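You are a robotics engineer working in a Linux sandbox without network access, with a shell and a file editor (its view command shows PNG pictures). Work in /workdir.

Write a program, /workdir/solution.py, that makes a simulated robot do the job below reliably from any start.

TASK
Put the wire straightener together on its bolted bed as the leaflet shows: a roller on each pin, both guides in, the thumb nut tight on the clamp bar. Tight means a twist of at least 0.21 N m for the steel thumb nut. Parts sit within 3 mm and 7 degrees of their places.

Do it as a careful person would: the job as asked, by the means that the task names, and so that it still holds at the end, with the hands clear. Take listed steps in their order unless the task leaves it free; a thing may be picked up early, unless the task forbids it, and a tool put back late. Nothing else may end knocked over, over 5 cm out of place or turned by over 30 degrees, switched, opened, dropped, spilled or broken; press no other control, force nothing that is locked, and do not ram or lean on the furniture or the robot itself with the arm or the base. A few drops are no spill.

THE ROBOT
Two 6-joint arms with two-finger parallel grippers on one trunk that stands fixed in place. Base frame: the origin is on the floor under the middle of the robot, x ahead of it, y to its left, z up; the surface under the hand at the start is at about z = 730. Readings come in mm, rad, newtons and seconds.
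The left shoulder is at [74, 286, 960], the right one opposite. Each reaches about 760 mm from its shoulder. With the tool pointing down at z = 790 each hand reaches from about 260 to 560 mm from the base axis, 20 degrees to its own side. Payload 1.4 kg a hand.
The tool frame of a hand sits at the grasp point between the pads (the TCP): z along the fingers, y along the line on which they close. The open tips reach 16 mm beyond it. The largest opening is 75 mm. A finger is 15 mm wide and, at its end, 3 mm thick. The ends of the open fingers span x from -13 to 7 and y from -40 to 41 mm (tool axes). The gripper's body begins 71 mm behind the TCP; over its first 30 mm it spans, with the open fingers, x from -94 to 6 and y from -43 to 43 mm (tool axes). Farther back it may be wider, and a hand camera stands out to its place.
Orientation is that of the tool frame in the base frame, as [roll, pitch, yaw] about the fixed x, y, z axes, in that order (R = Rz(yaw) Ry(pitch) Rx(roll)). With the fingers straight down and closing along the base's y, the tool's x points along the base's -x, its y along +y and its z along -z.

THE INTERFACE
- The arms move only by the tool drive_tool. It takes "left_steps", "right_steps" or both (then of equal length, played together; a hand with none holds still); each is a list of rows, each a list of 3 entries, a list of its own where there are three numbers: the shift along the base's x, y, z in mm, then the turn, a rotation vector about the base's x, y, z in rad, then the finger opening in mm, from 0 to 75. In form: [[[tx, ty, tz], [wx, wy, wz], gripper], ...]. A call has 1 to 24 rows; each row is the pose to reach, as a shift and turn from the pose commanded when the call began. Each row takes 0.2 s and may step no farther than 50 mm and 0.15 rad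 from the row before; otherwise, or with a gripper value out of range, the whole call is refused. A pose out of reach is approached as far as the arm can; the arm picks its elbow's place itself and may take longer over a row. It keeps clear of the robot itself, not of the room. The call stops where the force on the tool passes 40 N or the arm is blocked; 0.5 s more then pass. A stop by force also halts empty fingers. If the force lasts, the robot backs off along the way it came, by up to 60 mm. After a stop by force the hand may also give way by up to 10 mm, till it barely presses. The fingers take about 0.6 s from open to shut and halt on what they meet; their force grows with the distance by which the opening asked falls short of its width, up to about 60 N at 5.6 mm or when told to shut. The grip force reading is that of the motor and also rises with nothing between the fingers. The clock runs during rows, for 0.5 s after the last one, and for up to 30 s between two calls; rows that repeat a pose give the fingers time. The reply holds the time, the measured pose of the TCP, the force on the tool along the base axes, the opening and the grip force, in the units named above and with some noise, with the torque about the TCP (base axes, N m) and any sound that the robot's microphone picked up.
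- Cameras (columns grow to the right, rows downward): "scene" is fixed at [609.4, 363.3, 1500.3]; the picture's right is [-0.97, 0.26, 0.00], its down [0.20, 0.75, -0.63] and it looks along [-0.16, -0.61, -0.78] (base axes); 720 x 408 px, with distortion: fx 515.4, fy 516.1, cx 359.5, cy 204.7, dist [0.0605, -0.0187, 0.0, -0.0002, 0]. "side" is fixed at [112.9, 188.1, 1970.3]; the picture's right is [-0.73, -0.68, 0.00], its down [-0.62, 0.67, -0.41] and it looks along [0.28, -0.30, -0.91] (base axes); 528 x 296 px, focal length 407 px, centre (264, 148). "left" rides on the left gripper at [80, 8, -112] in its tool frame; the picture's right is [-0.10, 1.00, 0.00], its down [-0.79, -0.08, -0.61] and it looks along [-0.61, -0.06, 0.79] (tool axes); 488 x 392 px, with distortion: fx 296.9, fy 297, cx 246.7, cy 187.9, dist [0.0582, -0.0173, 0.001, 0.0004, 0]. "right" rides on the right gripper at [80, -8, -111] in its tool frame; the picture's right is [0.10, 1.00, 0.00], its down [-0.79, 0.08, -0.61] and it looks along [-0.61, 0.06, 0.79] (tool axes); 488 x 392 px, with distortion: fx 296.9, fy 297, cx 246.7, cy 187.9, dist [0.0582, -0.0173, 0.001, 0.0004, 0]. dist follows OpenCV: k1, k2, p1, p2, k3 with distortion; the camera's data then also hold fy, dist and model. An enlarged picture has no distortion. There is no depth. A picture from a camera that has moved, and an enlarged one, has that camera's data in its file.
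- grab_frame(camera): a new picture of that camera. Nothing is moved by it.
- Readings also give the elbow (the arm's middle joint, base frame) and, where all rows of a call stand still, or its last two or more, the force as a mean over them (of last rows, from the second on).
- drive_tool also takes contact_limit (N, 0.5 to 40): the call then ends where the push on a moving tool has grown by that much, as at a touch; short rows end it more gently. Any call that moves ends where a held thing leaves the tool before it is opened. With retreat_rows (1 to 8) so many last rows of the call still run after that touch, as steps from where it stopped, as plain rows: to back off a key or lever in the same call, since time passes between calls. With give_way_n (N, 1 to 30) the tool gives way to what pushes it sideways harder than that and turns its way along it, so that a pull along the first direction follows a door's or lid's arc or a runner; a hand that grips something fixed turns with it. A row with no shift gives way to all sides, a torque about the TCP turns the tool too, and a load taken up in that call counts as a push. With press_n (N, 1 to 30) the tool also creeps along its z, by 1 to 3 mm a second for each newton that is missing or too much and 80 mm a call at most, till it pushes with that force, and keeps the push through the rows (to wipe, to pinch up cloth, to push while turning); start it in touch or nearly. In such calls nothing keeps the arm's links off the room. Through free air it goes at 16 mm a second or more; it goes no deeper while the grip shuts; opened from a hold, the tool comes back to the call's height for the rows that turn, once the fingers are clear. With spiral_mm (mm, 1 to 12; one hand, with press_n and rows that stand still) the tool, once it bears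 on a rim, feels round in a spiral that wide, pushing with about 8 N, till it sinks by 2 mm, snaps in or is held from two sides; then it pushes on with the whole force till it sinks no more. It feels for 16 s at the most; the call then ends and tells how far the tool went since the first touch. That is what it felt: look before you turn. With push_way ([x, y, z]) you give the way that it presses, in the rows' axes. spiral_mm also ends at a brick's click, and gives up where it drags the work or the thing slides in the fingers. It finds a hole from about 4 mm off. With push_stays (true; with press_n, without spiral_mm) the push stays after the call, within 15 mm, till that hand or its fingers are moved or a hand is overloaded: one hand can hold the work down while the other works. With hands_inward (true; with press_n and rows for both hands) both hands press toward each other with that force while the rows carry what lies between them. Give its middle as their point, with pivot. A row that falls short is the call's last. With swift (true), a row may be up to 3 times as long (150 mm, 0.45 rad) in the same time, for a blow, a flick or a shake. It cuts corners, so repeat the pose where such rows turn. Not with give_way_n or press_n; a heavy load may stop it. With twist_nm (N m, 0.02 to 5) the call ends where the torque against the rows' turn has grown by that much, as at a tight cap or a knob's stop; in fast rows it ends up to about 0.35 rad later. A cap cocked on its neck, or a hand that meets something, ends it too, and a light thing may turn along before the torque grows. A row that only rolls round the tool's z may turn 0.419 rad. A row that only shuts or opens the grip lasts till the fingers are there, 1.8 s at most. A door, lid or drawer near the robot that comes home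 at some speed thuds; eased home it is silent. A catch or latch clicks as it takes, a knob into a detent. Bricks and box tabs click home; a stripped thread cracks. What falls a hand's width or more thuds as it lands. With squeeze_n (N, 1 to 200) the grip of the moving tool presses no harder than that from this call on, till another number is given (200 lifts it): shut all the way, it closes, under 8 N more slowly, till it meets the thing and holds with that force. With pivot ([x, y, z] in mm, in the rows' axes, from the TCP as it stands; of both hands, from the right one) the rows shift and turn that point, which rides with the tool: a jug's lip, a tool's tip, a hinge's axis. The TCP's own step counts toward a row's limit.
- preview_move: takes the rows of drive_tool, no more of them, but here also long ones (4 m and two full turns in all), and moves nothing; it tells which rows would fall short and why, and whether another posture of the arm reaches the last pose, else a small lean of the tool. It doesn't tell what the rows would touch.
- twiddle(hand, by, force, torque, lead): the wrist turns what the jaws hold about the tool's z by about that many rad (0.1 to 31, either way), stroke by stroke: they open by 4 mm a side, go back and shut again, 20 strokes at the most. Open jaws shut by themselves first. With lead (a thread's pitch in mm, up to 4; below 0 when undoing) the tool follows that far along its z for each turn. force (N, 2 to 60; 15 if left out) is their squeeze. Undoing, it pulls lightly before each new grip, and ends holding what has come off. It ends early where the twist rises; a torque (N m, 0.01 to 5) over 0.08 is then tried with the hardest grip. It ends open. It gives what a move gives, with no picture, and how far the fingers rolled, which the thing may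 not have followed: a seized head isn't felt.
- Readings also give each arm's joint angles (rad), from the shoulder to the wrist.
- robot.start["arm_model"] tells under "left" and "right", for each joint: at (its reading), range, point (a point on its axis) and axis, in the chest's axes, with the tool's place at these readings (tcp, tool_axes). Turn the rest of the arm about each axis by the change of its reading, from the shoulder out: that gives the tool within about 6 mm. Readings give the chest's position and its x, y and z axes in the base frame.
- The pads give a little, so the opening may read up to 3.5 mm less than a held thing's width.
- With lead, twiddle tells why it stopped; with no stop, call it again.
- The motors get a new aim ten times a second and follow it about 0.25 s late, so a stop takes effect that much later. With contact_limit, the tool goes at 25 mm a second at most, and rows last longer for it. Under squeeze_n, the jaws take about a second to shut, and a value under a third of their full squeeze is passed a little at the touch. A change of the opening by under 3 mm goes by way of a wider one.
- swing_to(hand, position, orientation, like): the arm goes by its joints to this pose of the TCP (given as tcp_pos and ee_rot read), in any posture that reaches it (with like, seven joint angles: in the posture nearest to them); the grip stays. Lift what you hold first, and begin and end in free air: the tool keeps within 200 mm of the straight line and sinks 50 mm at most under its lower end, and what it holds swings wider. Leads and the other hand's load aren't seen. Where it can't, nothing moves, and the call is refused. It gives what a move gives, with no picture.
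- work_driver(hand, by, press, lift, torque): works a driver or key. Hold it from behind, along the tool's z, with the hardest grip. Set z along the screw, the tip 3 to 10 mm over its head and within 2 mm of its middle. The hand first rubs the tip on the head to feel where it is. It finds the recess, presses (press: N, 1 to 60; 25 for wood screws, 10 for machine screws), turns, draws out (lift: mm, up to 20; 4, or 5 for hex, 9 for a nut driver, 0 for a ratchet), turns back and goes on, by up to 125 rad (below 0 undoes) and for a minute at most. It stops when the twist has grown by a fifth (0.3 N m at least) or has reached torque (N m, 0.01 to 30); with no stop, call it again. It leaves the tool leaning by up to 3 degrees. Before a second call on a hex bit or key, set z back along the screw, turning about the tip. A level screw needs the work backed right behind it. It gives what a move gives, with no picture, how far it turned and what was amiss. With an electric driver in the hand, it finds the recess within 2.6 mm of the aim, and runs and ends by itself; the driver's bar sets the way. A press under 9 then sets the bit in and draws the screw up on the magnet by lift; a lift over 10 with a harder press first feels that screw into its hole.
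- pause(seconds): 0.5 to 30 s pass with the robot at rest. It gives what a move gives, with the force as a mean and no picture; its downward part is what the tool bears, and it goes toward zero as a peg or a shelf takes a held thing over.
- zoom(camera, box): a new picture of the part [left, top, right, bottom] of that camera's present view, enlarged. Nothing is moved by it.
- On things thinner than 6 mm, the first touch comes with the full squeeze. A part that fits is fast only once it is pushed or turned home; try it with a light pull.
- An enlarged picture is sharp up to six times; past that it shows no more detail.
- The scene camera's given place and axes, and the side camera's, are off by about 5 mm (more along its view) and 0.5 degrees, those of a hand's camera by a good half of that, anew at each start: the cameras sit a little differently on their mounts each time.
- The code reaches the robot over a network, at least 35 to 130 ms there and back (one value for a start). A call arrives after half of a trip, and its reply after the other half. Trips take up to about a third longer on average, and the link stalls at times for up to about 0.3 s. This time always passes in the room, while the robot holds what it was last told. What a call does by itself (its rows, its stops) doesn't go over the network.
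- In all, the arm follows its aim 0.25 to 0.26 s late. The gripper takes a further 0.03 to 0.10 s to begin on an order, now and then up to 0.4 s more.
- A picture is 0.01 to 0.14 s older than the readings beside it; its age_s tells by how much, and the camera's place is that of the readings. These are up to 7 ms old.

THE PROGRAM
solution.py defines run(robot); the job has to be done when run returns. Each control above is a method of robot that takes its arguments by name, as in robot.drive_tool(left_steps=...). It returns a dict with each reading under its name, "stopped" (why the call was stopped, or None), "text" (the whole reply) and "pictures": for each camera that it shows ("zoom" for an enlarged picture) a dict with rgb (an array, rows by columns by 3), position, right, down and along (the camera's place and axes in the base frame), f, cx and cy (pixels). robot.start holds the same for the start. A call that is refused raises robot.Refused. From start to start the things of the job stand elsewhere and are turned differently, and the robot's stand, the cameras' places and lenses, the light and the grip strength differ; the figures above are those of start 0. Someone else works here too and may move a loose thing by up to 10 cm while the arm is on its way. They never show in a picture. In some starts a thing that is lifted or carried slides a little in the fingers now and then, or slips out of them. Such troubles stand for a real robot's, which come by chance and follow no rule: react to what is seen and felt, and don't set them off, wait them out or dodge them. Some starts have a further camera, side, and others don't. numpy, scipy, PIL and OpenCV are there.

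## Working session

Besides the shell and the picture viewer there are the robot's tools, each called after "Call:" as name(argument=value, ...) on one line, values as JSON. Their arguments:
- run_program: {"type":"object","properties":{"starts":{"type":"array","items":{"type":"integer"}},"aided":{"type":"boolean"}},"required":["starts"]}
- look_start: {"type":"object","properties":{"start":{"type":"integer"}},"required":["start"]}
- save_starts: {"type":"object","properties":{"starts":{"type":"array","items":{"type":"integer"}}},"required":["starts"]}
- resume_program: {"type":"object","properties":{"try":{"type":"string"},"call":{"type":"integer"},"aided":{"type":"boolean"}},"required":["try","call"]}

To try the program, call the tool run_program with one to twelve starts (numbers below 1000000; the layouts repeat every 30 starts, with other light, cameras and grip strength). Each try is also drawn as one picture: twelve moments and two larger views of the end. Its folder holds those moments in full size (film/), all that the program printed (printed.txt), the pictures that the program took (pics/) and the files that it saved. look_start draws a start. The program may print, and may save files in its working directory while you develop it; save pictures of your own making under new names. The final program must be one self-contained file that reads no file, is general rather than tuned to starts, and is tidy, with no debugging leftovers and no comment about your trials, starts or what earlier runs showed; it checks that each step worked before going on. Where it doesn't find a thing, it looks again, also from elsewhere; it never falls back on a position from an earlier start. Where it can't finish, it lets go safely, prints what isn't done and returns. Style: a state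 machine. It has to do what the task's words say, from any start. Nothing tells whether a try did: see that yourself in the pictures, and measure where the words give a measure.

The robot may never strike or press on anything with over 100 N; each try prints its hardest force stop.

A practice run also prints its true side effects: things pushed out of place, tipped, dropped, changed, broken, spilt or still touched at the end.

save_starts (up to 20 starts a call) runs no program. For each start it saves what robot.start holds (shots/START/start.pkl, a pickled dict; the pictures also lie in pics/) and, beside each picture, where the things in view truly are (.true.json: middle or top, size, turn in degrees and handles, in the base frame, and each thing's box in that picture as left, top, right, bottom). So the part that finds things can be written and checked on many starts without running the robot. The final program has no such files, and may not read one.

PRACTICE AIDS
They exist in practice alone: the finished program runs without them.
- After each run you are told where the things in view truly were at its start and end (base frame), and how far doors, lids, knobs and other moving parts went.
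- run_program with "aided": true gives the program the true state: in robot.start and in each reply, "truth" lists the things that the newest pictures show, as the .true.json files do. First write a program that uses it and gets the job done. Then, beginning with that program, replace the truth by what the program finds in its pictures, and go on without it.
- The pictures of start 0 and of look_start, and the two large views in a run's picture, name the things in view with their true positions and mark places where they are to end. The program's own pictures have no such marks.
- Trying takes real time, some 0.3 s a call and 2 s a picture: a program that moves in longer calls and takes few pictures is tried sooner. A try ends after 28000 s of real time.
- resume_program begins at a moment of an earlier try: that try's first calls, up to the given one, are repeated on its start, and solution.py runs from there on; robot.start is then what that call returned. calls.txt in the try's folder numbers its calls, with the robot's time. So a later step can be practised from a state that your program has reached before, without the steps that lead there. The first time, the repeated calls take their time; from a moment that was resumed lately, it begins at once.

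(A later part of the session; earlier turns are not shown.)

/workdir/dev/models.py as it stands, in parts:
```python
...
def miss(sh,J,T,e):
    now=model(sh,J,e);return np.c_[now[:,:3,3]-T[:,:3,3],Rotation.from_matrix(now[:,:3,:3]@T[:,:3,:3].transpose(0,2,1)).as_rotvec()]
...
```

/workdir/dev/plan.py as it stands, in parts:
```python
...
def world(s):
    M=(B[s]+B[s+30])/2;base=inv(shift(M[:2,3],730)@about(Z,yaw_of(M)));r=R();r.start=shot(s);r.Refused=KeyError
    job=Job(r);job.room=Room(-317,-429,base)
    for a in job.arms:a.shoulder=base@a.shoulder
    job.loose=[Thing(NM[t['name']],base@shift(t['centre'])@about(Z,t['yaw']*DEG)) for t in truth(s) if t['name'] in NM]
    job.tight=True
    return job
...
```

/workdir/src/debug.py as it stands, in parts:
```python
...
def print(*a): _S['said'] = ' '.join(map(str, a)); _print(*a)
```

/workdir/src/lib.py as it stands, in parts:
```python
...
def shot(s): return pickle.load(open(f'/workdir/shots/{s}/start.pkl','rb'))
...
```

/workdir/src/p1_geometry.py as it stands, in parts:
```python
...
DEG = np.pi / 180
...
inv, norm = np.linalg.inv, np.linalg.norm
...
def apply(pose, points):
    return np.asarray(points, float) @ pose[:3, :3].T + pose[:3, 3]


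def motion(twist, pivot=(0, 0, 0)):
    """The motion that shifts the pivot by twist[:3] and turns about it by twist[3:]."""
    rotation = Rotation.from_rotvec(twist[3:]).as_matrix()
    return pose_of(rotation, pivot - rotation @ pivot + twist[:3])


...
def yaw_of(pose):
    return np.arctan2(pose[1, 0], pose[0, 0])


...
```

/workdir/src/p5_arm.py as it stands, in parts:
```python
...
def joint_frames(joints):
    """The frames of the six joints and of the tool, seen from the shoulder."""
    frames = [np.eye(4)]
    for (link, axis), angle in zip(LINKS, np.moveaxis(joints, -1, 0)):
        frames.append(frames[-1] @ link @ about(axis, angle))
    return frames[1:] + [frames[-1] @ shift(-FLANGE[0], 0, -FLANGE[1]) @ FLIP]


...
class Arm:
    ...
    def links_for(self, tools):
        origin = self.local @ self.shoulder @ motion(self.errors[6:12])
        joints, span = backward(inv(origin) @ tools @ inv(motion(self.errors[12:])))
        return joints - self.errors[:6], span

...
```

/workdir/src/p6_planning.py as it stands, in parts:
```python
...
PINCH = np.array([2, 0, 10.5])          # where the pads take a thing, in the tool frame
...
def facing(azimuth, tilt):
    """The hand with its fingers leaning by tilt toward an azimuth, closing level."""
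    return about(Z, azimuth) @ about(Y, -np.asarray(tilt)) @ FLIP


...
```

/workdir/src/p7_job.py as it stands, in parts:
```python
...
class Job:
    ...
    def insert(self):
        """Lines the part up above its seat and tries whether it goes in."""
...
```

```bash
cd /workdir; for s in 0 1 2 4 5 7 9 12; do echo "== $s"; grep -E "SETBACK" runs/020_start$s/log.txt | sed -E 's/; the commanded pose is now the measured one//; s/ +/ /g' | cut -c1-170 | grep -v "roller does not go in" | head -22; done
```

```text
== 0
 919 1311.4 SETBACK Setback in CHECK: the roller is not in its place truth [-14.3 -38.2 41. ] yaw -49 tilt 90
== 1
 79 122.8 SETBACK Setback in GRASP: stopped in row 4 (left hand): the held thing left the tool truth [ -0.8 -12.3 23. ] yaw -90 tilt 6
 92 133.8 SETBACK Setback in CHOOSE: no slide block can be brought to its place truth [ -0.8 -12.3 23. ] yaw -90 tilt 6
 100 133.8 SETBACK Setback in CHOOSE: no slide block can be brought to its place truth [ -0.8 -12.3 23. ] yaw -90 tilt 6
 108 133.8 SETBACK Setback in CHOOSE: no slide block can be brought to its place truth [ -0.8 -12.3 23. ] yaw -90 tilt 6
 116 133.8 SETBACK Setback in CHOOSE: no slide block can be brought to its place truth [ -0.8 -12.3 23. ] yaw -90 tilt 6
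== 2
 42 78.3 SETBACK Setback in GRASP: stopped in row 6 (right hand): the held thing left the tool truth [-191.5 18.3 8. ] yaw -77 tilt 0
 91 155.9 SETBACK Setback in GRASP: stopped in row 6 (right hand): the held thing left the tool truth [ -51.2 -362.9 6. ] yaw 137 tilt 0
 670 1061.0 SETBACK Setback in CARRY: the roller slipped out truth [-195.3 154.3 7. ] yaw -50 tilt 0
1035 1546.3 SETBACK Setback in GRASP: stopped in row 6 (right hand): the held thing left the tool truth [-116.2 -311.8 7. ] yaw -24 tilt 0
1347 1977.2 SETBACK Setback in GRASP: stopped in row 6 (right hand): the held thing left the tool truth [-228.3 126.4 7. ] yaw 21 tilt 0
1757 2519.1 SETBACK Setback in GRASP: stopped in row 6 (right hand): the held thing left the tool truth [-206. -236.7 8. ] yaw -87 tilt 90
1771 2563.3 SETBACK Setback in APPROACH: the guide is not where it was truth [-206. -236.7 8. ] yaw -87 tilt 90
1785 2606.0 SETBACK Setback in APPROACH: the guide is not where it was truth [-206. -236.7 8. ] yaw -87 tilt 90
1799 2648.4 SETBACK Setback in APPROACH: the guide is not where it was truth [-206. -236.7 8. ] yaw -87 tilt 90
1813 2690.8 SETBACK Setback in APPROACH: the guide is not where it was truth [-206. -236.7 8. ] yaw -87 tilt 90
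1827 2733.2 SETBACK Setback in APPROACH: the guide is not where it was truth [-206. -236.7 8. ] yaw -87 tilt 90
1841 2775.5 SETBACK Setback in APPROACH: the guide is not where it was truth [-206. -236.7 8. ] yaw -87 tilt 90
1855 2818.1 SETBACK Setback in APPROACH: the guide is not where it was truth [-206. -236.7 8. ] yaw -87 tilt 90
1869 2860.6 SETBACK Setback in APPROACH: the guide is not where it was truth [-206. -236.7 8. ] yaw -87 tilt 90
== 4
 166 246.2 SETBACK Setback in INSERT: the thumb nut's place is out of this hand's reach truth [23.9 -8.2 70. ] yaw -93 tilt 1
 706 1067.9 SETBACK Setback in CARRY: the roller slipped out truth [-197.8 60.6 7. ] yaw -70 tilt 0
== 5
 242 472.6 SETBACK Setback in TIGHTEN: stopped in row 18 (right hand): the held thing left the tool truth [45.9 -2. 45. ] yaw 102 tilt 0
 270 517.5 SETBACK Setback in TIGHTEN: stopped in row 7 (right hand): the held thing left the tool truth [45.9 -2. 45. ] yaw 101 tilt 0
 290 547.4 SETBACK Setback in TIGHTEN: stopped in row 4 (right hand): the held thing left the tool truth [45.9 -2. 45. ] yaw 100 tilt 0
 307 572.6 SETBACK Setback in TIGHTEN: the fingers missed the thumb nut truth [45.9 -2. 45. ] yaw 100 tilt 0
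 355 651.3 SETBACK Setback in TIGHTEN: stopped in row 6 (right hand): the held thing left the tool truth [45.9 -2. 45. ] yaw 96 tilt 0
 402 728.2 SETBACK Setback in TIGHTEN: stopped in row 7 (right hand): the held thing left the tool truth [45.9 -2. 45. ] yaw 86 tilt 0
 430 772.6 SETBACK Setback in TIGHTEN: stopped in row 7 (right hand): the held thing left the tool truth [45.9 -2. 45. ] yaw 85 tilt 0
 522 924.8 SETBACK Setback in TIGHTEN: stopped in row 6 (right hand): the held thing left the tool truth [45.9 -2. 45. ] yaw 80 tilt 0
1333 1905.4 SETBACK Setback in GRASP: the roller is not where it was truth [-107.4 -325.4 7. ] yaw -61 tilt 0
== 7
 62 105.8 SETBACK Setback in GRASP: the fingers missed the slide block truth [-226.7 -51.6 8. ] yaw 30 tilt 0
 77 127.9 SETBACK Setback in APPROACH: the slide block is not where it was truth [-226.7 -51.6 8. ] yaw 30 tilt 0
 92 152.1 SETBACK Setback in APPROACH: the slide block is not where it was truth [-226.7 -51.6 8. ] yaw 30 tilt 0
 106 168.9 SETBACK Setback in APPROACH: the slide block is not where it was truth [-226.7 -51.6 8. ] yaw 30 tilt 0
 121 194.7 SETBACK Setback in APPROACH: the slide block is not where it was truth [-226.7 -51.6 8. ] yaw 30 tilt 0
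 135 211.9 SETBACK Setback in APPROACH: the slide block is not where it was truth [-226.7 -51.6 8. ] yaw 30 tilt 0
 149 229.4 SETBACK Setback in APPROACH: the slide block is not where it was truth [-226.7 -51.6 8. ] yaw 30 tilt 0
 163 248.5 SETBACK Setback in APPROACH: the slide block is not where it was truth [-226.7 -51.6 8. ] yaw 30 tilt 0
== 9
 67 118.7 SETBACK Setback in GRASP: the fingers missed the slide block truth [-238.2 -20. 8. ] yaw -203 tilt 0
 102 179.8 SETBACK Setback in GRASP: the fingers missed the slide block truth [-238.2 -20. 8. ] yaw -203 tilt 0
 138 222.2 SETBACK Setback in GRASP: the fingers missed the slide block truth [-238.2 -20. 8. ] yaw -203 tilt 0
 142 227.3 SETBACK Setback in SURVEY: stopped in row 5 (left hand): the arm was blocked (arm near the other arm) truth [-238.2 -20. 8. ] yaw -203 tilt 0
 176 269.1 SETBACK Setback in GRASP: the fingers missed the slide block truth [-238.2 -20. 8. ] yaw -203 tilt 0
 180 273.5 SETBACK Setback in SURVEY: stopped in row 2 (left hand): the arm was blocked (arm near the other arm) truth [-238.2 -20. 8. ] yaw -203 tilt 0
 182 275.7 SETBACK Setback in RECOVER: stopped in row 3 (left hand): the force on the tool passed its limit at 53 N (the readings are from after the stop) (hand on the ot
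 184 278.1 SETBACK Setback in RECOVER: stopped in row 4 (right hand): the arm was blocked (forearm on the other arm) truth [-238.2 -20. 8. ] yaw -203 tilt 0
 186 280.3 SETBACK Setback in RECOVER: stopped in row 3 (right hand): the arm was blocked truth [-238.2 -20. 8. ] yaw -203 tilt 0
== 12
 411 695.9 SETBACK Setback in CARRY: the roller slipped out truth [ -41.2 -312.3 7. ] yaw -78 tilt 0
```

```bash
cd /workdir; awk '$1>=0 && $1<=92' runs/020_start7/log.txt | grep -vE "camera" | cut -c1-230 | tail -62
```

```text
  43   82.1 SET_DOWN cpu 17
  44   82.1   HOLD block pic 45 sups 0.71/55 0.71/5 0.71/55 0.24/-17 change [-1.3 0.2 -0.5 | -0.0 -0.1 0.0] now (-224.5 -61.1 78.1 yaw 30 lean 1.6) truth [-222.7  -49.6   76. ] yaw 30 tilt 2
  45   84.2   glide l (-225.3 -57.0 33.2 yaw 30 lean 34.9) miss [2.4 -0.5 0.4 | -0.3 -0.7 0.1] F [ 0.3 -1.2 -4.1] gap 43.8
  47   87.8   fingers 50.011419322314794 -> 49.7 0.1 N, hand moved [-0.3 0.3 0.3 | 0.1 0.0 -0.1]
  48   88.9   glide l (-224.5 -59.3 38.9 yaw 30 lean 35.1) miss [-0.9 -3.2 3.8 | -0.5 0.8 0.1] F [ 1.7 -2.  -1.4] gap 49.7
  49   90.7   glide l (-224.5 -59.3 87.4 yaw 30 lean 35.1) miss [-2.0 -1.9 1.9 | -0.8 0.5 0.1] F [ 2.6 -1.4 -1.8] gap 49.7
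  49   90.7 CHOOSE cpu 17
  49   90.7   PLAN slide block left cost 9.6 width 44 pick (-235.9 -63.4 26.1 yaw -150 lean 50.0) place (2.8 6.8 44.1 yaw 90 lean 50.0) seat
  49   90.7 APPROACH cpu 17
  51   98.0   TEXT left hand out of reach, approached as far as the arm can: row 6 (row 6: the arm would meet the other arm; short by 4.0 mm and 0.105 rad)
  51   98.0   travel l (-253.4 -99.2 85.6 yaw -150 lean 50.0) miss [-29.0 48.5 15.0 | 19.2 38.8 -32.6] F [ 1.3 -1.9  0.1] gap 51.9
  52   98.0   locate slide block pic 53 score 0.75 [3.4 -1.4 3.6 | -0.2 0.0 0.1] (-226.6 -61.4 11.6 yaw 30 lean 0.2)
  52   98.0    truth [-226.7  -51.6    8. ] yaw 30 tilt 0
  52   98.0 GRASP cpu 17
  53   98.9   TEXT left hand out of reach, approached as far as the arm can: row 1 (row 1: the arm would meet the other arm; short by 6.0 mm and 0.122 rad)
  53   98.9   glide l (-232.5 -64.7 41.3 yaw -150 lean 49.9) miss [-49.4 13.6 59.6 | 19.3 38.4 -32.4] F [-1.7  3.9 -0.1] gap 51.9
  54   98.9   locate slide block pic 55 score 0.75 [-0.2 -0.0 -0.2 | -0.2 0.0 -0.1] (-226.9 -61.4 11.4 yaw 30 lean 0.3)
  55   99.8   TEXT left hand out of reach, approached as far as the arm can: row 1 (row 1: the arm would meet the other arm; short by 11.0 mm and 0.122 rad)
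  55   99.8   glide l (-232.7 -64.7 37.1 yaw -150 lean 49.8) miss [-49.2 13.5 63.9 | 19.4 38.3 -32.3] F [-1.6  3.1 -1.3] gap 51.9
  56  100.5   TEXT left hand out of reach, approached as far as the arm can: row 1 (row 1: the arm would meet the other arm; short by 11.0 mm and 0.122 rad)
  56  100.5   glide l (-232.7 -64.7 37.1 yaw -150 lean 49.8) miss [-49.2 13.5 63.9 | 19.4 38.3 -32.3] F [-1.   4.1 -1. ] gap 51.9
  57  101.3   TEXT left hand out of reach, approached as far as the arm can: row 1 (row 1: the arm would meet the other arm; short by 10.0 mm and 0.122 rad)
  57  101.3   glide l (-232.7 -64.7 37.1 yaw -150 lean 49.8) miss [-49.2 13.5 63.9 | 19.4 38.3 -32.3] F [-0.5  2.3 -0.5] gap 51.9
  58  102.1   TEXT left hand out of reach, approached as far as the arm can: row 1 (row 1: the arm would meet the other arm; short by 11.0 mm and 0.122 rad)
  59  102.9   glide l (-232.7 -64.7 29.5 yaw -150 lean 49.8) miss [-49.4 13.3 71.5 | 19.3 38.3 -32.4] F [-0.1  3.1  0.1] gap 51.9
  60  103.7   TEXT left hand out of reach, approached as far as the arm can: row 1 (row 1: the arm would meet the other arm; short by 10.0 mm and 0.122 rad)
  61  104.5   glide l (-232.7 -64.7 29.5 yaw -150 lean 49.8) miss [-49.3 13.2 71.6 | 19.3 38.3 -32.4] F [-0.2  3.1  0. ] gap 51.9
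  62  105.8   fingers 0 -> 0.0 44.3 N, hand moved [-0.9 2.1 -0.9 | 0.6 0.3 -0.0]
  62  105.8   SETBACK Setback in GRASP: the fingers missed the slide block truth [-226.7  -51.6    8. ] yaw 30 tilt 0
  62  105.8 RECOVER cpu 17
  63  107.0   fingers 6.0 -> 6.2 0.0 N, hand moved [-0.0 -0.1 0.0 | 0.0 -0.0 0.1]
  64  107.8   TEXT left hand out of reach, approached as far as the arm can: row 1 (row 1: the arm would meet the other arm; short by 11.0 mm and 0.14 rad)
  64  107.8   glide l (-278.9 -50.4 111.5 yaw 161 lean 29.4) miss [0.0 -0.0 -9.9 | 0.0 0.0 -0.0] F [-0.3  0.4 -0.1] gap 6.2
  65  108.5   TEXT left hand out of reach, approached as far as the arm can: row 1 (row 1: the arm would meet the other arm; short by 7.0 mm and 0.0 rad)
  65  108.5   glide l (-278.9 -50.4 111.5 yaw 161 lean 29.4) miss [0.0 -0.0 -9.9 | 0.0 0.0 -0.0] F [ 0.4  0.9 -0.6] gap 6.2
  65  108.5 SURVEY cpu 17
  66  113.3   travel l (-293.5 332.0 290.0 yaw 180 lean 0.0) miss [50.4 35.0 -26.0 | 12.3 7.4 -2.8] F [2.2 0.  1.9] gap 75.3
  74  113.3   loose rac -64,-185 0.72; blo -224,-64 0.73; ree -131,314 0.73; ree -31,314 0.66; pin 11,-198 0.65; pin -26,-191 0.64; pin -64,-185 0.65; pin -101,-178 0.67; pin -139,-172 0.66; bar -15,-308 0.78; nut -195,36 0.77; ro
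  74  113.3 CHOOSE cpu 29
  74  113.3   PLAN slide block left cost 9.6 width 44 pick (-230.3 -67.4 26.2 yaw -149 lean 50.0) place (2.8 6.8 44.1 yaw 90 lean 50.0) seat
  74  113.3 APPROACH cpu 29
  75  127.1   TEXT left hand out of reach, approached as far as the arm can: row 6 (row 6: joint 4 at its end (1 is at the shoulder); short by 9.0 mm and 0.017 rad)
  76  127.9   travel l (-255.0 -103.5 85.6 yaw -149 lean 50.0) miss [85.1 439.5 145.4 | 8.2 60.8 -13.6] F [-3.5  0.7 -1.5] gap 51.9
  77  127.9   locate slide block pic 78 score 0.00 [-13.8 8.5 0.0 | -0.0 0.0 8.0] (-238.3 -55.3 8.1 yaw 39 lean 0.1)
  77  127.9   SETBACK Setback in APPROACH: the slide block is not where it was truth [-226.7  -51.6    8. ] yaw 30 tilt 0
  77  127.9    truth [-226.7  -51.6    8. ] yaw 30 tilt 0
  77  127.9 RECOVER cpu 29
  78  129.0   fingers 52.01804841084412 -> 51.9 0.1 N, hand moved [-0.2 0.1 -0.2 | -0.0 -0.0 -0.1]
  79  129.7   TEXT left hand out of reach, approached as far as the arm can: row 1 (row 1: joint 4 at its end (1 is at the shoulder); short by 41.0 mm and 0.087 rad)
  79  129.7   glide l (-160.7 334.5 241.9 yaw -176 lean 27.9) miss [0.0 3.0 -10.1 | 0.4 0.2 0.2] F [-3.2  0.7  0.1] gap 51.9
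  80  130.9   glide l (-160.7 334.5 241.9 yaw -176 lean 27.9) miss [-1.4 3.0 -6.0 | 0.3 -0.4 0.2] F [ 2.7 -0.7  0. ] gap 51.9
  80  130.9 SURVEY cpu 29
  81  133.3   travel l (-293.5 332.0 290.0 yaw 180 lean 0.0) miss [-2.6 32.7 -13.0 | 2.5 6.4 -4.3] F [2.5 0.2 1.3] gap 75.1
  89  133.3   loose rac -64,-185 0.72; blo -224,-64 0.74; ree -131,314 0.73; ree -30,314 0.66; pin 11,-198 0.66; pin -26,-191 0.64; pin -64,-185 0.65; pin -101,-178 0.67; pin -139,-172 0.66; bar -15,-308 0.78; nut -195,36 0.77; ro
  89  133.3 CHOOSE cpu 41
  89  133.3   PLAN slide block left cost 9.6 width 44 pick (-230.3 -67.4 26.2 yaw -149 lean 50.0) place (2.8 6.8 44.1 yaw 90 lean 50.0) seat
  89  133.3 APPROACH cpu 41
  91  152.1   travel l (-255.2 -103.5 85.6 yaw -149 lean 50.0) miss [-95.8 -16.4 25.5 | -14.2 3.9 -22.0] F [0.5 3.3 1.5] gap 52.1
  92  152.1   locate slide block pic 93 score 0.02 [-22.1 -22.2 -2.7 | -0.0 0.0 8.8] (-246.6 -86.1 5.4 yaw 40 lean 0.1)
  92  152.1   SETBACK Setback in APPROACH: the slide block is not where it was truth [-226.7  -51.6    8. ] yaw 30 tilt 0
  92  152.1    truth [-226.7  -51.6    8. ] yaw 30 tilt 0
  92  152.1 RECOVER cpu 41
```

```bash
cd /workdir; awk '$1>=0 && $1<=190' runs/020_start9/log.txt | grep -vE "camera|fit " | cut -c1-230 | sed -n '14,75p'
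```

```text
  21   39.3   TEXT right hand out of reach, approached as far as the arm can: row 3 (row 3: the arm can't take that pose from this posture; short by 7.0 mm and 0.087 rad)
  21   39.3   travel r (-145.2 -62.4 128.3 yaw -172 lean 21.5) miss [30.6 20.8 -0.4 | -15.3 -9.3 11.9] F [ 0.7  1.3 -0.6] gap 75.2
  23   40.8   TEXT right hand out of reach, approached as far as the arm can: row 2 (row 2: the arm would meet the other arm; short by 10.0 mm and 0.087 rad)
  23   40.8   travel r (-132.9 -7.2 125.4 yaw -152 lean 49.7) miss [22.5 -21.4 5.0 | -1.5 32.0 10.9] F [1.  0.5 0.4] gap 75.2
  24   40.8   ERRORS left [-0.2 -0.3  0.  -0.4 -0.5  2. ] [ 2.7  3.8 -0.2]
  24   40.8   ERRORS right [-0.4 -0.1  1.1 -1.3  0.2  2.8] [-3.4  2.4 -0. ]
  24   40.8 SURVEY cpu 4
  25   42.1   TEXT right hand out of reach, approached as far as the arm can: row 1 (row 1: the arm can't take that pose from this posture; short by 8.0 mm and 0.14 rad)
  26   43.3   travel r (-492.0 -286.6 290.0 yaw 135 lean 0.0) miss [385.0 255.0 -162.1 | -7.9 -16.7 73.7] F [ 1.   0.8 -1.2] gap 75.2
  34   43.3   loose rac -67,-169 0.64; ree -31,314 0.69; pin 9,-168 0.66; pin -29,-169 0.66; pin -67,-170 0.67; rol -88,-238 0.81; rol -157,-258 0.81; rol -31,-358 0.81; rol 64,-315 0.81; nut -112,97 0.80; bar -103,-342 0.79; gui 
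  34   43.3 CHOOSE cpu 22
  34   43.3 SURVEY cpu 22
  42   43.3   loose rac -67,-169 0.63; ree -31,314 0.70; pin 9,-168 0.65; pin -29,-169 0.70; pin -67,-170 0.69; rol -88,-238 0.81; rol -31,-358 0.81; rol -157,-258 0.81; rol 64,-315 0.81; nut -112,97 0.80; bar -103,-342 0.79; gui 
  42   43.3 CHOOSE cpu 40
  42   43.3 SEARCH cpu 40
  43   82.3   TEXT left hand out of reach, approached as far as the arm can: row 1 (row 1: the arm would meet the other arm; short by 10.0 mm and 0.017 rad)
  43   82.3   travel l (-25.0 32.8 126.9 yaw 127 lean 5.0) miss [-44.3 106.6 164.9 | 3.8 3.5 7.7] F [-0.9  0.1  0.4] gap 74.8
  44   82.3   loose rac -67,-169 0.63; ree -31,314 0.70; pin 9,-168 0.65; pin -29,-169 0.70; pin -67,-170 0.69; rol -88,-238 0.81; rol -31,-358 0.81; rol -157,-258 0.81; rol 64,-315 0.81; nut -112,97 0.80; bar -103,-342 0.79; gui 
  44   82.3 CHOOSE cpu 41
  44   82.3   PLAN slide block left cost 4.1 width 44 pick (-231.8 -18.3 26.8 yaw -23 lean 10.0) place (2.9 -0.1 45.5 yaw 90 lean 10.0) seat
  44   82.3 APPROACH cpu 41
  45   85.0   TEXT left hand out of reach, approached as far as the arm can: row 1 (row 1: joint 4 at its end (1 is at the shoulder); short by 40.0 mm and 0.035 rad)
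  46   87.2   TEXT left hand out of reach, approached as far as the arm can: row 7 (row 7: the arm would meet the other arm; short by 6.0 mm and 0.052 rad)
  46   87.2   travel l (-222.1 -22.5 87.0 yaw -23 lean 10.0) miss [90.3 145.6 162.2 | 12.1 -6.9 123.2] F [ 2.4 -0.3  0.4] gap 51.8
  47   87.2   locate slide block pic 48 score 0.79 [-3.2 -2.9 -0.0 | -0.0 0.0 -0.1] (-234.9 -21.3 7.3 yaw 157 lean 0.1)
  47   87.2    truth [-238.2  -20.     8. ] yaw -203 tilt 0
  47   87.2 GRASP cpu 41
  48   89.0   TEXT left hand out of reach, approached as far as the arm can: row 5 (row 5: joint 4 at its end (1 is at the shoulder); short by 13.0 mm and 0.122 rad)
  49   90.7   TEXT left hand out of reach, approached as far as the arm can: row 5 (row 5: the arm would meet the other arm; short by 15.0 mm and 0.14 rad)
  49   90.7   glide l (-235.0 -21.2 38.3 yaw -23 lean 10.0) miss [101.1 154.8 206.4 | 12.6 -7.2 129.1] F [-0.3  0.3  1.1] gap 51.8
  50   90.7   locate slide block pic 51 score 0.78 [0.3 0.6 -0.3 | -0.0 0.0 0.0] (-234.6 -20.7 7.0 yaw 157 lean 0.1)
  51   92.3   TEXT left hand out of reach, approached as far as the arm can: row 4 (row 4: joint 4 at its end (1 is at the shoulder); short by 4.0 mm and 0.017 rad)
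  52   94.4   TEXT left hand out of reach, approached as far as the arm can: row 7 (row 7: the arm would meet the other arm; short by 10.0 mm and 0.087 rad)
  53   95.2   TEXT left hand out of reach, approached as far as the arm can: row 1 (row 1: the arm would meet the other arm; short by 3.0 mm and 0.035 rad)
  53   95.2   glide l (-234.7 -20.6 34.0 yaw -23 lean 10.0) miss [100.6 160.5 209.9 | 12.8 -7.4 131.2] F [ 0.9 -0.8  1.4] gap 51.8
  54   96.7   TEXT left hand out of reach, approached as far as the arm can: row 4 (row 4: joint 4 at its end (1 is at the shoulder); short by 7.0 mm and 0.052 rad)
  55   98.8   TEXT left hand out of reach, approached as far as the arm can: row 7 (row 7: the arm would meet the other arm; short by 9.0 mm and 0.07 rad)
  56   99.6   TEXT left hand out of reach, approached as far as the arm can: row 1 (row 1: the arm would meet the other arm; short by 3.0 mm and 0.035 rad)
  56   99.6   glide l (-234.7 -20.6 34.0 yaw -23 lean 10.0) miss [98.7 166.3 206.0 | 13.1 -7.8 131.3] F [0.1 0.7 0.9] gap 51.8
  57  101.1   TEXT left hand out of reach, approached as far as the arm can: row 4 (row 4: joint 4 at its end (1 is at the shoulder); short by 4.0 mm and 0.035 rad)
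  58  103.3   TEXT left hand out of reach, approached as far as the arm can: row 8 (row 8: the arm would meet the other arm; short by 13.0 mm and 0.105 rad)
  59  104.1   TEXT left hand out of reach, approached as far as the arm can: row 1 (row 1: the arm would meet the other arm; short by 3.0 mm and 0.035 rad)
  59  104.1   glide l (-234.7 -20.6 34.0 yaw -23 lean 10.0) miss [93.6 171.9 199.6 | 13.0 -8.0 128.8] F [-0.1  0.4  0.5] gap 51.8
  60  106.0   TEXT left hand out of reach, approached as far as the arm can: row 5 (row 5: joint 4 at its end (1 is at the shoulder); short by 13.0 mm and 0.105 rad)
  61  109.5   TEXT left hand out of reach, approached as far as the arm can: row 14 (row 14: the arm would meet the other arm; short by 5.0 mm and 0.052 rad)
  62  110.4   TEXT left hand out of reach, approached as far as the arm can: row 1 (row 1: the arm would meet the other arm; short by 7.0 mm and 0.052 rad)
  63  111.3   glide l (-234.7 -20.6 26.5 yaw -23 lean 10.0) miss [88.3 178.5 197.0 | 12.4 -7.9 125.8] F [ 1.2 -0.9  1.1] gap 51.8
  64  112.9   TEXT left hand out of reach, approached as far as the arm can: row 5 (row 5: joint 4 at its end (1 is at the shoulder); short by 9.0 mm and 0.07 rad)
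  65  116.4   TEXT left hand out of reach, approached as far as the arm can: row 14 (row 14: the arm would meet the other arm; short by 4.0 mm and 0.035 rad)
  66  117.2   TEXT left hand out of reach, approached as far as the arm can: row 1 (row 1: the arm would meet the other arm; short by 7.0 mm and 0.052 rad)
  66  117.2   glide l (-234.7 -20.6 26.5 yaw -23 lean 10.0) miss [84.8 185.8 193.6 | 11.6 -8.4 124.7] F [-1.3  0.5  0.7] gap 51.8
  67  118.7   fingers 0 -> 0.1 38.4 N, hand moved [-0.1 -0.3 -0.3 | -0.1 0.1 -0.2]
  67  118.7   SETBACK Setback in GRASP: the fingers missed the slide block truth [-238.2  -20.     8. ] yaw -203 tilt 0
  67  118.7 RECOVER cpu 42
  68  119.9   fingers 6.1 -> 5.8 0.1 N, hand moved [0.0 -0.0 -0.7 | -0.1 -0.0 -0.1]
  69  121.6   TEXT left hand out of reach, approached as far as the arm can: row 5 (row 5: joint 4 at its end (1 is at the shoulder); short by 9.0 mm and 0.07 rad)
  69  121.6   glide l (-148.9 162.8 228.9 yaw 102 lean 3.2) miss [28.0 22.5 48.6 | 5.9 -6.6 33.0] F [-1.7  0.3 -1.6] gap 5.8
  70  122.4   TEXT left hand out of reach, approached as far as the arm can: row 1 (row 1: joint 4 at its end (1 is at the shoulder); short by 12.0 mm and 0.105 rad)
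  70  122.4   glide l (-148.9 162.8 228.9 yaw 102 lean 3.2) miss [28.7 23.0 49.0 | 6.3 -7.0 33.9] F [-0.8  0.1 -1.1] gap 5.8
  70  122.4 SURVEY cpu 42
  71  123.8   TEXT left hand out of reach, approached as far as the arm can: row 1 (row 1: joint 4 at its end (1 is at the shoulder); short by 15.0 mm and 0.122 rad)
  71  123.8   travel l (-69.0 138.9 290.0 yaw 135 lean 0.0) miss [-48.9 46.6 -11.4 | 6.9 -2.4 2.1] F [-0.9  0.1 -1.4] gap 74.6
```

```bash
cd /workdir; awk '$1>=0 && $1<=24' runs/020_start9/log.txt | cut -c1-230; grep -h TEXT runs/020_start*/log.txt | sed -E 's/.*TEXT //; s/row [0-9]+//g; s/short by.*//' | sort | uniq -c | sort -rn | head -20; for s in 0 1 2 4 5 12; do grep -H TEXT runs/020_start$s/log.txt | cut -c1-200 | head -5; done
```

```text
   0    0.0 LOCATE cpu 0
   2    0.0 CALIBRATE cpu 1
   3    3.9   travel r (-492.0 -286.6 290.0 yaw 135 lean 0.0) miss [-1.8 -0.8 0.5 | -0.3 0.6 -0.2] F [1.3 0.  1. ] gap 75.2
   4    6.5   travel l (-76.4 100.2 158.2 yaw 127 lean 30.0) miss [-1.6 0.4 -0.1 | 0.1 0.3 0.3] F [ 1.5 -0.5  0.5] gap 74.8
   5    6.5   camera pic 6 wide True sup 0.72 shown 0.87 [4.8 -0.7 1.5 | -0.2 -1.1 -2.2] sd [1.0 0.7 1.2 | 0.2 0.2 0.1]
   6    9.9   travel l (-86.3 27.5 123.3 yaw 162 lean 25.0) miss [1.3 -1.0 -0.5 | 0.2 -0.0 -0.3] F [-1.3  1.2  0. ] gap 74.8
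   7    9.9   camera pic 8 wide True sup 0.71 shown 0.97 [0.5 -0.3 0.2 | 0.2 0.3 -0.2] sd [0.6 1.2 0.9 | 0.2 0.2 0.2]
   8   14.5   travel l (-3.7 90.5 123.3 yaw 92 lean 25.0) miss [-1.7 1.7 -1.4 | 0.3 0.2 0.3] F [-1.9 -0.7  0.3] gap 74.8
   9   14.5   camera pic 10 wide True sup 0.70 shown 0.86 [0.3 -0.1 0.3 | -0.4 0.0 0.2] sd [0.9 0.4 0.8 | 0.2 0.2 0.1]
  10   18.3   travel l (-63.9 22.2 128.3 yaw 124 lean 21.5) miss [0.5 -1.6 1.8 | -0.6 0.5 -0.6] F [-2.5  1.8  0.9] gap 74.8
  11   18.3   camera pic 12 wide True sup 0.69 shown 0.74 [0.1 0.2 0.2 | 0.0 -0.1 -0.0] sd [0.8 1.0 1.1 | 0.2 0.3 0.1]
  12   22.3   travel l (-27.6 81.1 125.4 yaw 143 lean 49.7) miss [-0.2 0.5 -2.2 | 0.4 0.3 0.6] F [ 1.6  0.3 -0.3] gap 74.8
  13   22.3   camera pic 14 wide True sup 0.68 shown 0.63 [-0.2 -0.3 -0.7 | 0.0 0.3 0.1] sd [0.9 0.5 0.9 | 0.2 0.2 0.2]
  14   26.2   travel l (-69.0 138.9 290.0 yaw 135 lean 0.0) miss [0.2 0.1 1.3 | -0.1 0.1 -0.2] F [-2.9 -0.1 -1.6] gap 74.8
  15   31.4   travel r (-123.3 -25.8 158.2 yaw -168 lean 30.0) miss [-0.0 2.9 0.5 | 0.4 -0.1 0.9] F [-3.3 -4.2 -0.3] gap 75.2
  16   31.4   camera pic 17 wide True sup 0.74 shown 1.00 [0.0 2.9 -3.8 | 1.5 0.3 -2.7] sd [0.8 1.7 1.1 | 0.2 0.2 0.2]
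  17   34.8   travel r (-92.9 -69.7 123.3 yaw -133 lean 25.0) miss [0.4 -1.3 1.3 | -0.0 -0.1 -0.5] F [-5.  -4.5 -0.3] gap 75.2
  18   34.8   camera pic 19 wide True sup 0.73 shown 0.95 [-0.3 -0.6 0.3 | -0.0 -0.1 -0.4] sd [0.8 0.7 1.1 | 0.2 0.2 0.1]
  19   37.6   TEXT right hand out of reach, approached as far as the arm can: row 9 (row 9: the arm would meet the other arm; short by 4.0 mm and 0.052 rad)
  19   37.6   travel r (-112.3 26.8 123.3 yaw 157 lean 25.0) miss [-3.4 -42.4 1.7 | 0.6 6.2 31.6] F [ 3.3  5.9 -0.4] gap 75.2
  20   37.6   camera pic 21 wide True sup 0.71 shown 0.95 [-0.3 2.1 -3.0 | 0.1 0.2 0.2] sd [0.7 1.7 1.0 | 0.2 0.2 0.2]
  21   39.3   TEXT right hand out of reach, approached as far as the arm can: row 3 (row 3: the arm can't take that pose from this posture; short by 7.0 mm and 0.087 rad)
  21   39.3   travel r (-145.2 -62.4 128.3 yaw -172 lean 21.5) miss [30.6 20.8 -0.4 | -15.3 -9.3 11.9] F [ 0.7  1.3 -0.6] gap 75.2
  22   39.3   camera pic 23 wide True sup 0.73 shown 0.95 [6.9 -0.7 8.3 | 0.2 -2.0 -0.5] sd [0.9 1.4 1.3 | 0.2 0.2 0.2]
  23   40.8   TEXT right hand out of reach, approached as far as the arm can: row 2 (row 2: the arm would meet the other arm; short by 10.0 mm and 0.087 rad)
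  23   40.8   travel r (-132.9 -7.2 125.4 yaw -152 lean 49.7) miss [22.5 -21.4 5.0 | -1.5 32.0 10.9] F [1.  0.5 0.4] gap 75.2
  24   40.8   camera pic 25 wide True sup 0.72 shown 0.96 [-3.8 2.3 -3.3 | 0.1 0.5 0.2] sd [0.8 1.3 1.2 | 0.2 0.2 0.2]
  24   40.8   ERRORS left [-0.2 -0.3  0.  -0.4 -0.5  2. ] [ 2.7  3.8 -0.2]
  24   40.8   ERRORS right [-0.4 -0.1  1.1 -1.3  0.2  2.8] [-3.4  2.4 -0. ]
  24   40.8 SURVEY cpu 4
     42 left hand out of reach, approached as far as the arm can:  (: the arm would meet the other arm; 
     38 left hand out of reach, approached as far as the arm can:  (: joint 4 at its end (1 is at the shoulder); 
     31 left hand out of reach, approached as far as the arm can:  (: the arm would meet the robot's body; 
      2 right hand out of reach, approached as far as the arm can:  (: the arm would meet the other arm; 
      2 right hand out of reach, approached as far as the arm can:  (: the arm can't take that pose from this posture; 
      1 left hand out of reach, approached as far as the arm can:  (: the arm can't take that pose from this posture; 
runs/020_start4/log.txt:  84  128.9   TEXT left hand out of reach, approached as far as the arm can: row 1 (row 1: the arm can't take that pose from this posture; short by 0.0 mm and 0.052 rad)
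```

View /workdir/runs/020_start9/film.png

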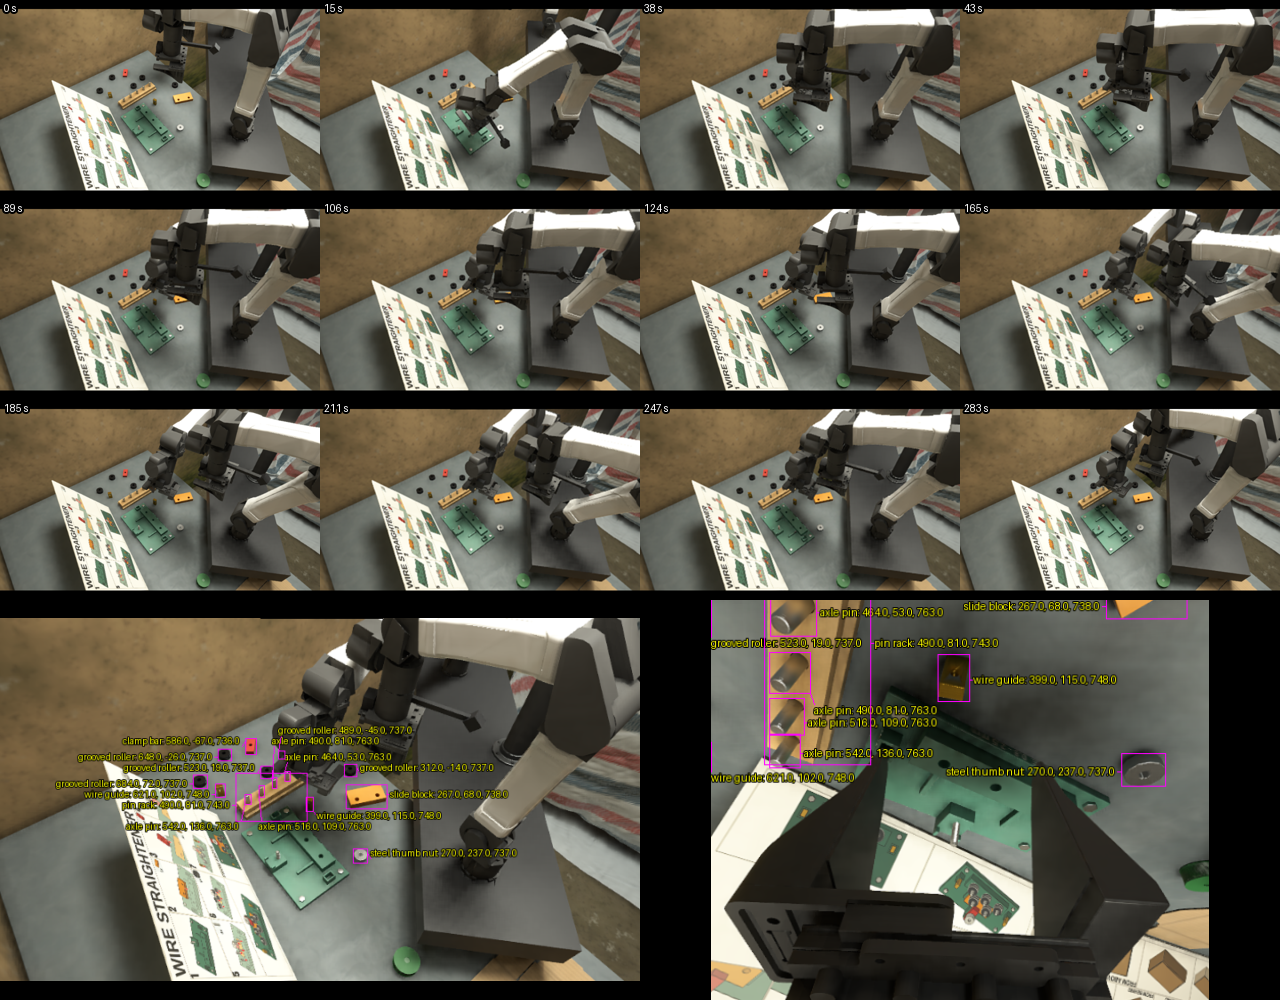

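```bash
cd /workdir; awk '$1>=0 && $1<=43' runs/020_start7/log.txt | grep -E "travel|PLAN|ERR" | cut -c1-200; cat dev/plan.py; sed -n '/^ *84 /,/^ *86 /p' runs/020_start4/log.txt | cut -c1-200;  awk '$1>=81 && $1<=83' runs/020_start4/log.txt | cut -c1-200
```

```text
   3    2.7   travel r (-298.6 -268.0 290.0 yaw 180 lean 0.0) miss [-1.1 0.2 -0.5 | 0.2 0.2 0.2] F [ 0.5 -0.5  0.3] gap 74.9
   4    6.0   travel l (-105.3 69.1 158.2 yaw 147 lean 30.0) miss [-0.1 1.7 -0.7 | -0.0 -0.0 0.4] F [-3.   2.3 -0.3] gap 75.0
   6    9.2   travel l (-90.5 -2.7 123.3 yaw -178 lean 25.0) miss [-0.6 -1.5 0.8 | -0.2 -0.2 -0.6] F [-4.4  3.5  0.6] gap 75.0
   8   13.8   travel l (-33.5 84.2 123.3 yaw 112 lean 25.0) miss [-1.1 0.6 -1.0 | 0.1 0.6 0.3] F [ 2.6 -0.5  1.2] gap 75.0
  10   17.2   travel l (-96.0 21.2 128.3 yaw 143 lean 21.5) miss [-0.0 -1.1 1.8 | 0.1 -0.1 -0.3] F [-3.8  4.   0. ] gap 75.0
  12   20.9   travel l (-98.9 89.1 125.4 yaw 163 lean 49.7) miss [-1.0 1.3 -1.5 | 0.2 0.4 0.3] F [ 3.1 -1.7 -1.7] gap 75.0
  14   25.2   travel l (-293.5 332.0 290.0 yaw 180 lean 0.0) miss [1.2 0.3 -1.0 | -0.2 -0.7 -0.1] F [ 0.3 -0.4  0. ] gap 75.0
  15   28.8   travel r (-111.8 -58.0 158.2 yaw -153 lean 30.0) miss [1.1 0.7 1.0 | 0.2 -0.1 -0.3] F [-1.4 -1.6  0.5] gap 74.9
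  17   32.0   travel r (-42.0 -80.3 123.3 yaw -118 lean 25.0) miss [0.5 -0.6 0.8 | -0.3 -0.1 -0.1] F [-5.5 -1.4 -0.2] gap 74.9
  19   36.5   travel r (-89.8 12.0 123.3 yaw 172 lean 25.0) miss [0.1 1.8 -1.8 | 0.5 0.1 0.3] F [-0.7 -0.6 -0.2] gap 74.9
  21   39.9   travel r (-70.0 -75.1 128.3 yaw -156 lean 21.5) miss [0.5 -1.2 3.5 | -0.4 -0.2 -0.1] F [-0.8  0.1  1. ] gap 74.9
  23   43.8   travel r (-126.1 -42.6 125.4 yaw -137 lean 49.7) miss [-6.9 -3.8 -7.9 | -0.4 1.3 0.1] F [-0.9 -0.7 -1.9] gap 74.9
  24   43.8   ERRORS left [ 0.7  0.2  0.2  2.  -1.7  3.8] [  7.2 -10.7   0. ]
  24   43.8   ERRORS right [ 0.2 -0.5  0.1 -4.7 -0.5 -1.9] [-20.5  -9.   -0.1]
  25   48.2   travel r (-298.6 -268.0 290.0 yaw 180 lean 0.0) miss [10.5 -0.6 0.9 | -0.4 -2.5 0.2] F [ 0.6  0.1 -1. ] gap 74.9
  33   48.2   PLAN slide block left cost 12.4 width 44 pick (81.8 173.8 27.5 yaw 175 lean 35.0) place (-226.2 -57.8 27.6 yaw 30 lean 35.0) STOPOVER
  34   65.6   travel l (40.3 177.4 87.1 yaw 175 lean 35.0) miss [-1.7 -1.4 -1.4 | 0.1 0.4 -0.4] F [-4.1  2.1  1.2] gap 52.1
  43   82.1   travel l (-225.8 -57.5 96.4 yaw 30 lean 35.0) miss [5.8 0.2 -1.1 | 0.3 -1.6 -0.2] F [-3.6  4.  -4.5] gap 43.8
import sys;sys.path.insert(0,'/workdir/src')
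from lib import *
B=pickle.load(open('/workdir/dev/beds.pkl','rb'))
NM={'slide block':BLOCK,'grooved roller':ROLLER,'wire guide':GUIDE,'clamp bar':BAR,'steel thumb nut':NUT,'pin rack':RACK,'axle pin':PIN}
class R:pass
def world(s):
    M=(B[s]+B[s+30])/2;base=inv(shift(M[:2,3],730)@about(Z,yaw_of(M)));r=R();r.start=shot(s);r.Refused=KeyError
    job=Job(r);job.room=Room(-317,-429,base)
    for a in job.arms:a.shoulder=base@a.shoulder
    job.loose=[Thing(NM[t['name']],base@shift(t['centre'])@about(Z,t['yaw']*DEG)) for t in truth(s) if t['name'] in NM]
    job.tight=True
    return job
tilt=lambda T:round(np.arctan2(-T[2,0],-T[2,2])/DEG)
def play(job,only=None):
    out=[]
    while job.next_seat:
        seat=job.next_seat
        if only and seat.kind not in only:
            t=next(t for t in job.loose if t.kind is seat.kind);job.loose.remove(t);seat.thing=t;t.pose=seat.pose;continue
        t0=time.time()
        try:job.choose()
        except Setback as e:out.append(f'FAIL {seat.kind.name}');t=next(t for t in job.loose if t.kind is seat.kind);job.loose.remove(t);seat.thing=t;t.pose=seat.pose;continue
        p=job.plan;n=seat.kind.name.split()[-1][:3]
        if p.seat is seat:
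            out.append(f'{n}:{p.arm.side[0]}{tilt(p.thing.pose@p.grip)}>{tilt(p.goal@p.grip)}/{p.cost:.0f}');job.loose.remove(p.thing);seat.thing=p.thing;p.thing.pose=seat.pose
        else:
            out.append(f'[{n} {p.arm.side[0]} w{p.width:.0f} {tilt(p.thing.pose@p.grip)}>{tilt(p.goal@p.grip)} {p.thing.at[0]:.0f},{p.thing.at[1]:.0f}->{p.goal[0,3]:.0f},{p.goal[1,3]:.0f}{"" if upright(p.seat.pose) else "~"} /{p.cost:.0f} {time.time()-t0:.0f}s]');p.thing.pose=p.seat.pose
    return out
if __name__=='__main__':
  for s in map(int,sys.argv[1].split(',')):
    job=world(s);print(s,*play(job,(BLOCK,BAR,NUT,GUIDE)),end=' ')
    seat=job.seats[2];job.plan=Plan();keep=job.seats;job.seats=keep[:3];arm,g,lo,hi=job.widest_sweep(seat);print('sweep',arm.side[0],tilt(g),round((hi-lo)/DEG),flush=True)
  84  128.9   TEXT left hand out of reach, approached as far as the arm can: row 1 (row 1: the arm can't take that pose from this posture; short by 0.0 mm and 0.052 rad)
  84  128.9   fingers 50.01297982858608 -> 50.1 0.0 N, hand moved [-0.6 0.8 -2.3 | 0.2 0.0 0.2]
  85  129.9   glide l (2.8 20.4 51.9 yaw 90 lean 53.0) miss [6.2 -5.2 10.8 | 0.0 -0.2 0.2] F [ 0.   0.7 -2.3] gap 50.1
  86  131.3   glide l (2.8 20.4 85.3 yaw 90 lean 53.0) miss [3.3 -3.7 9.1 | -0.1 -0.4 0.1] F [ 4.4 -2.2 -1.4] gap 50.1
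  82  123.6   camera pic 83 wide False sup 0.65 shown 0.42 [0.4 0.4 1.3 | 0.0 0.0 -0.1] sd [0.3 0.2 0.2 | 0.1 0.1 0.1]
  82  123.6   DEPTH block try 4 aim [-0.4  0.3] seen 2.6 [-0.3  0.5] kin 3.9 truth [-4.1 -5.1 32. ] yaw -90 tilt 0
  82  123.6 LOWER_BLOCK cpu 15
  83  127.0 RELEASE cpu 15
```

```bash
cd /workdir; cat > /tmp/sk.py <<'E'
import sys;sys.path.insert(0,'/workdir/dev')
from plan import *
def tool(p,yaw,lean,miss=None):
    T=facing((yaw-180)*DEG,lean*DEG);T[:3,3]=p
    if miss: T=motion(np.r_[miss[:3],np.array(miss[3:])*DEG],apply(T,PINCH))@T
    return T
def skel(arm,T):
    fr=joint_frames(arm.links_for(T)[0]);P=[(arm.shoulder@f)[:3,3] for f in fr[1:5]]
    P+= [apply(T,(-44,0,-90)),T[:3,3]]
    pts=np.vstack([np.linspace(a,b,8) for a,b in zip(P,P[1:])]+[np.linspace(apply(T,(0,0,-120)),apply(T,(80,0,-112)),8)])
    return pts
names=['upper','fore','wrist','body','fingers','camera']
for s,side,T,O in ((7,0,tool((-253.4,-99.2,85.6),-150,50,[-29,48.5,15,19.2,38.8,-32.6]),tool((-298.6,-268,290),180,0)),
   (9,1,tool((-112.3,26.8,123.3),157,25,[-3.4,-42.4,1.7,.6,6.2,31.6]),tool((-69,138.9,290),135,0)),
   (9,1,tool((-132.9,-7.2,125.4),-152,49.7,[22.5,-21.4,5,-1.5,32,10.9]),tool((-69,138.9,290),135,0))):
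    job=world(s);a,b=job.arms[side],job.arms[1-side]
    A,Bb=skel(a,T),skel(b,O);D=norm(A[:,None]-Bb,axis=2);i,j=np.unravel_index(D.argmin(),D.shape)
    print(s,D.min(),names[i//8],i%8,names[j//8],j%8);print(D.reshape(6,8,6,8).min((1,3)).round())
for s in range(20):
    job=world(s);print(s,*[f'{a.side} {a.shoulder[:2,3].round()}' for a in job.arms],round(yaw_of(job.room.base)/DEG),'cam',apply(job.room.base,shot(s)['pictures']['scene']['position']).round(),apply(job.room.base,shot(s+30)['pictures']['scene']['position']).round())
E
python3 /tmp/sk.py
```

```text
7 131.52493280403772 fore 7 fingers 4
[[379. 400. 403. 388. 375. 364.]
 [252. 235. 185. 144. 132. 154.]
 [251. 235. 185. 144. 132. 154.]
 [252. 302. 249. 193. 148. 210.]
 [290. 376. 316. 255. 200. 280.]
 [238. 358. 311. 254. 194. 265.]]
9 163.22381895909567 body 1 fingers 5
[[401. 418. 418. 404. 395. 388.]
 [309. 238. 194. 173. 173. 186.]
 [306. 238. 194. 170. 163. 186.]
 [306. 280. 222. 175. 163. 202.]
 [307. 336. 270. 208. 170. 243.]
 [302. 338. 278. 224. 189. 250.]]
9 195.91877256924275 body 7 fingers 7
[[417. 445. 428. 406. 391. 403.]
 [367. 270. 231. 212. 212. 234.]
 [369. 270. 231. 212. 212. 234.]
 [344. 314. 263. 218. 196. 253.]
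 [334. 342. 279. 221. 196. 260.]
 [363. 356. 299. 249. 230. 282.]]
0 left [-459.  318.] right [-458. -282.] 0 cam [ 90. 381. 770.] [ 57. 500. 652.]
1 left [-406.  330.] right [-408. -270.] 0 cam [ 354.  658. 1068.] [-449.   19.  754.]
2 left [-457.  323.] right [-456. -277.] 0 cam [106. 499. 780.] [-329.  859.  909.]
3 left [-456.  321.] right [-456. -279.] 0 cam [239. 566. 631.] [151. 639. 576.]
4 left [-463.  366.] right [-465. -234.] 0 cam [-218.  626.  648.] [302. 516. 613.]
5 left [-502.  320.] right [-504. -280.] 0 cam [400. -61. 871.] [-10. 551. 728.]
6 left [-516.  327.] right [-515. -273.] 0 cam [-19. 609. 767.] [395. 175. 835.]
7 left [-510.  325.] right [-514. -275.] 0 cam [270. 437. 729.] [ 358. -134.  882.]
8 left [-465.  369.] right [-465. -231.] 0 cam [210. 594. 658.] [ 358. -228.  872.]
9 left [-219.  289.] right [-648. -131.] -46 cam [236. 386. 785.] [-449.  122.  755.]
10 left [-408.  320.] right [-408. -280.] 0 cam [404. 397. 657.] [325. 463. 654.]
11 left [-414.  328.] right [-415. -272.] 0 cam [180. 516. 752.] [378. 434. 706.]
12 left [-469.  316.] right [-469. -284.] 0 cam [388. 890. 778.] [370. 483. 684.]
13 left [-505.  318.] right [-504. -282.] 0 cam [317. 399. 708.] [-280.  464.  845.]
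14 left [-514.  325.] right [-514. -275.] 0 cam [-424.  464.  942.] [-426.  505.  914.]
15 left [-503.  320.] right [-500. -280.] 0 cam [-15. 423. 890.] [258. 470. 758.]
16 left [-511.  370.] right [-509. -230.] 0 cam [ 98. 534. 701.] [-452.  886.  751.]
17 left [-460.  380.] right [-462. -220.] 0 cam [302. 366. 761.] [112. 495. 746.]
18 left [-509.  330.] right [-510. -270.] 0 cam [ 52. 515. 730.] [ 309.  455. 1158.]
19 left [-418.  331.] right [-419. -269.] 0 cam [338. 367. 805.] [-355.  964.  803.]
```

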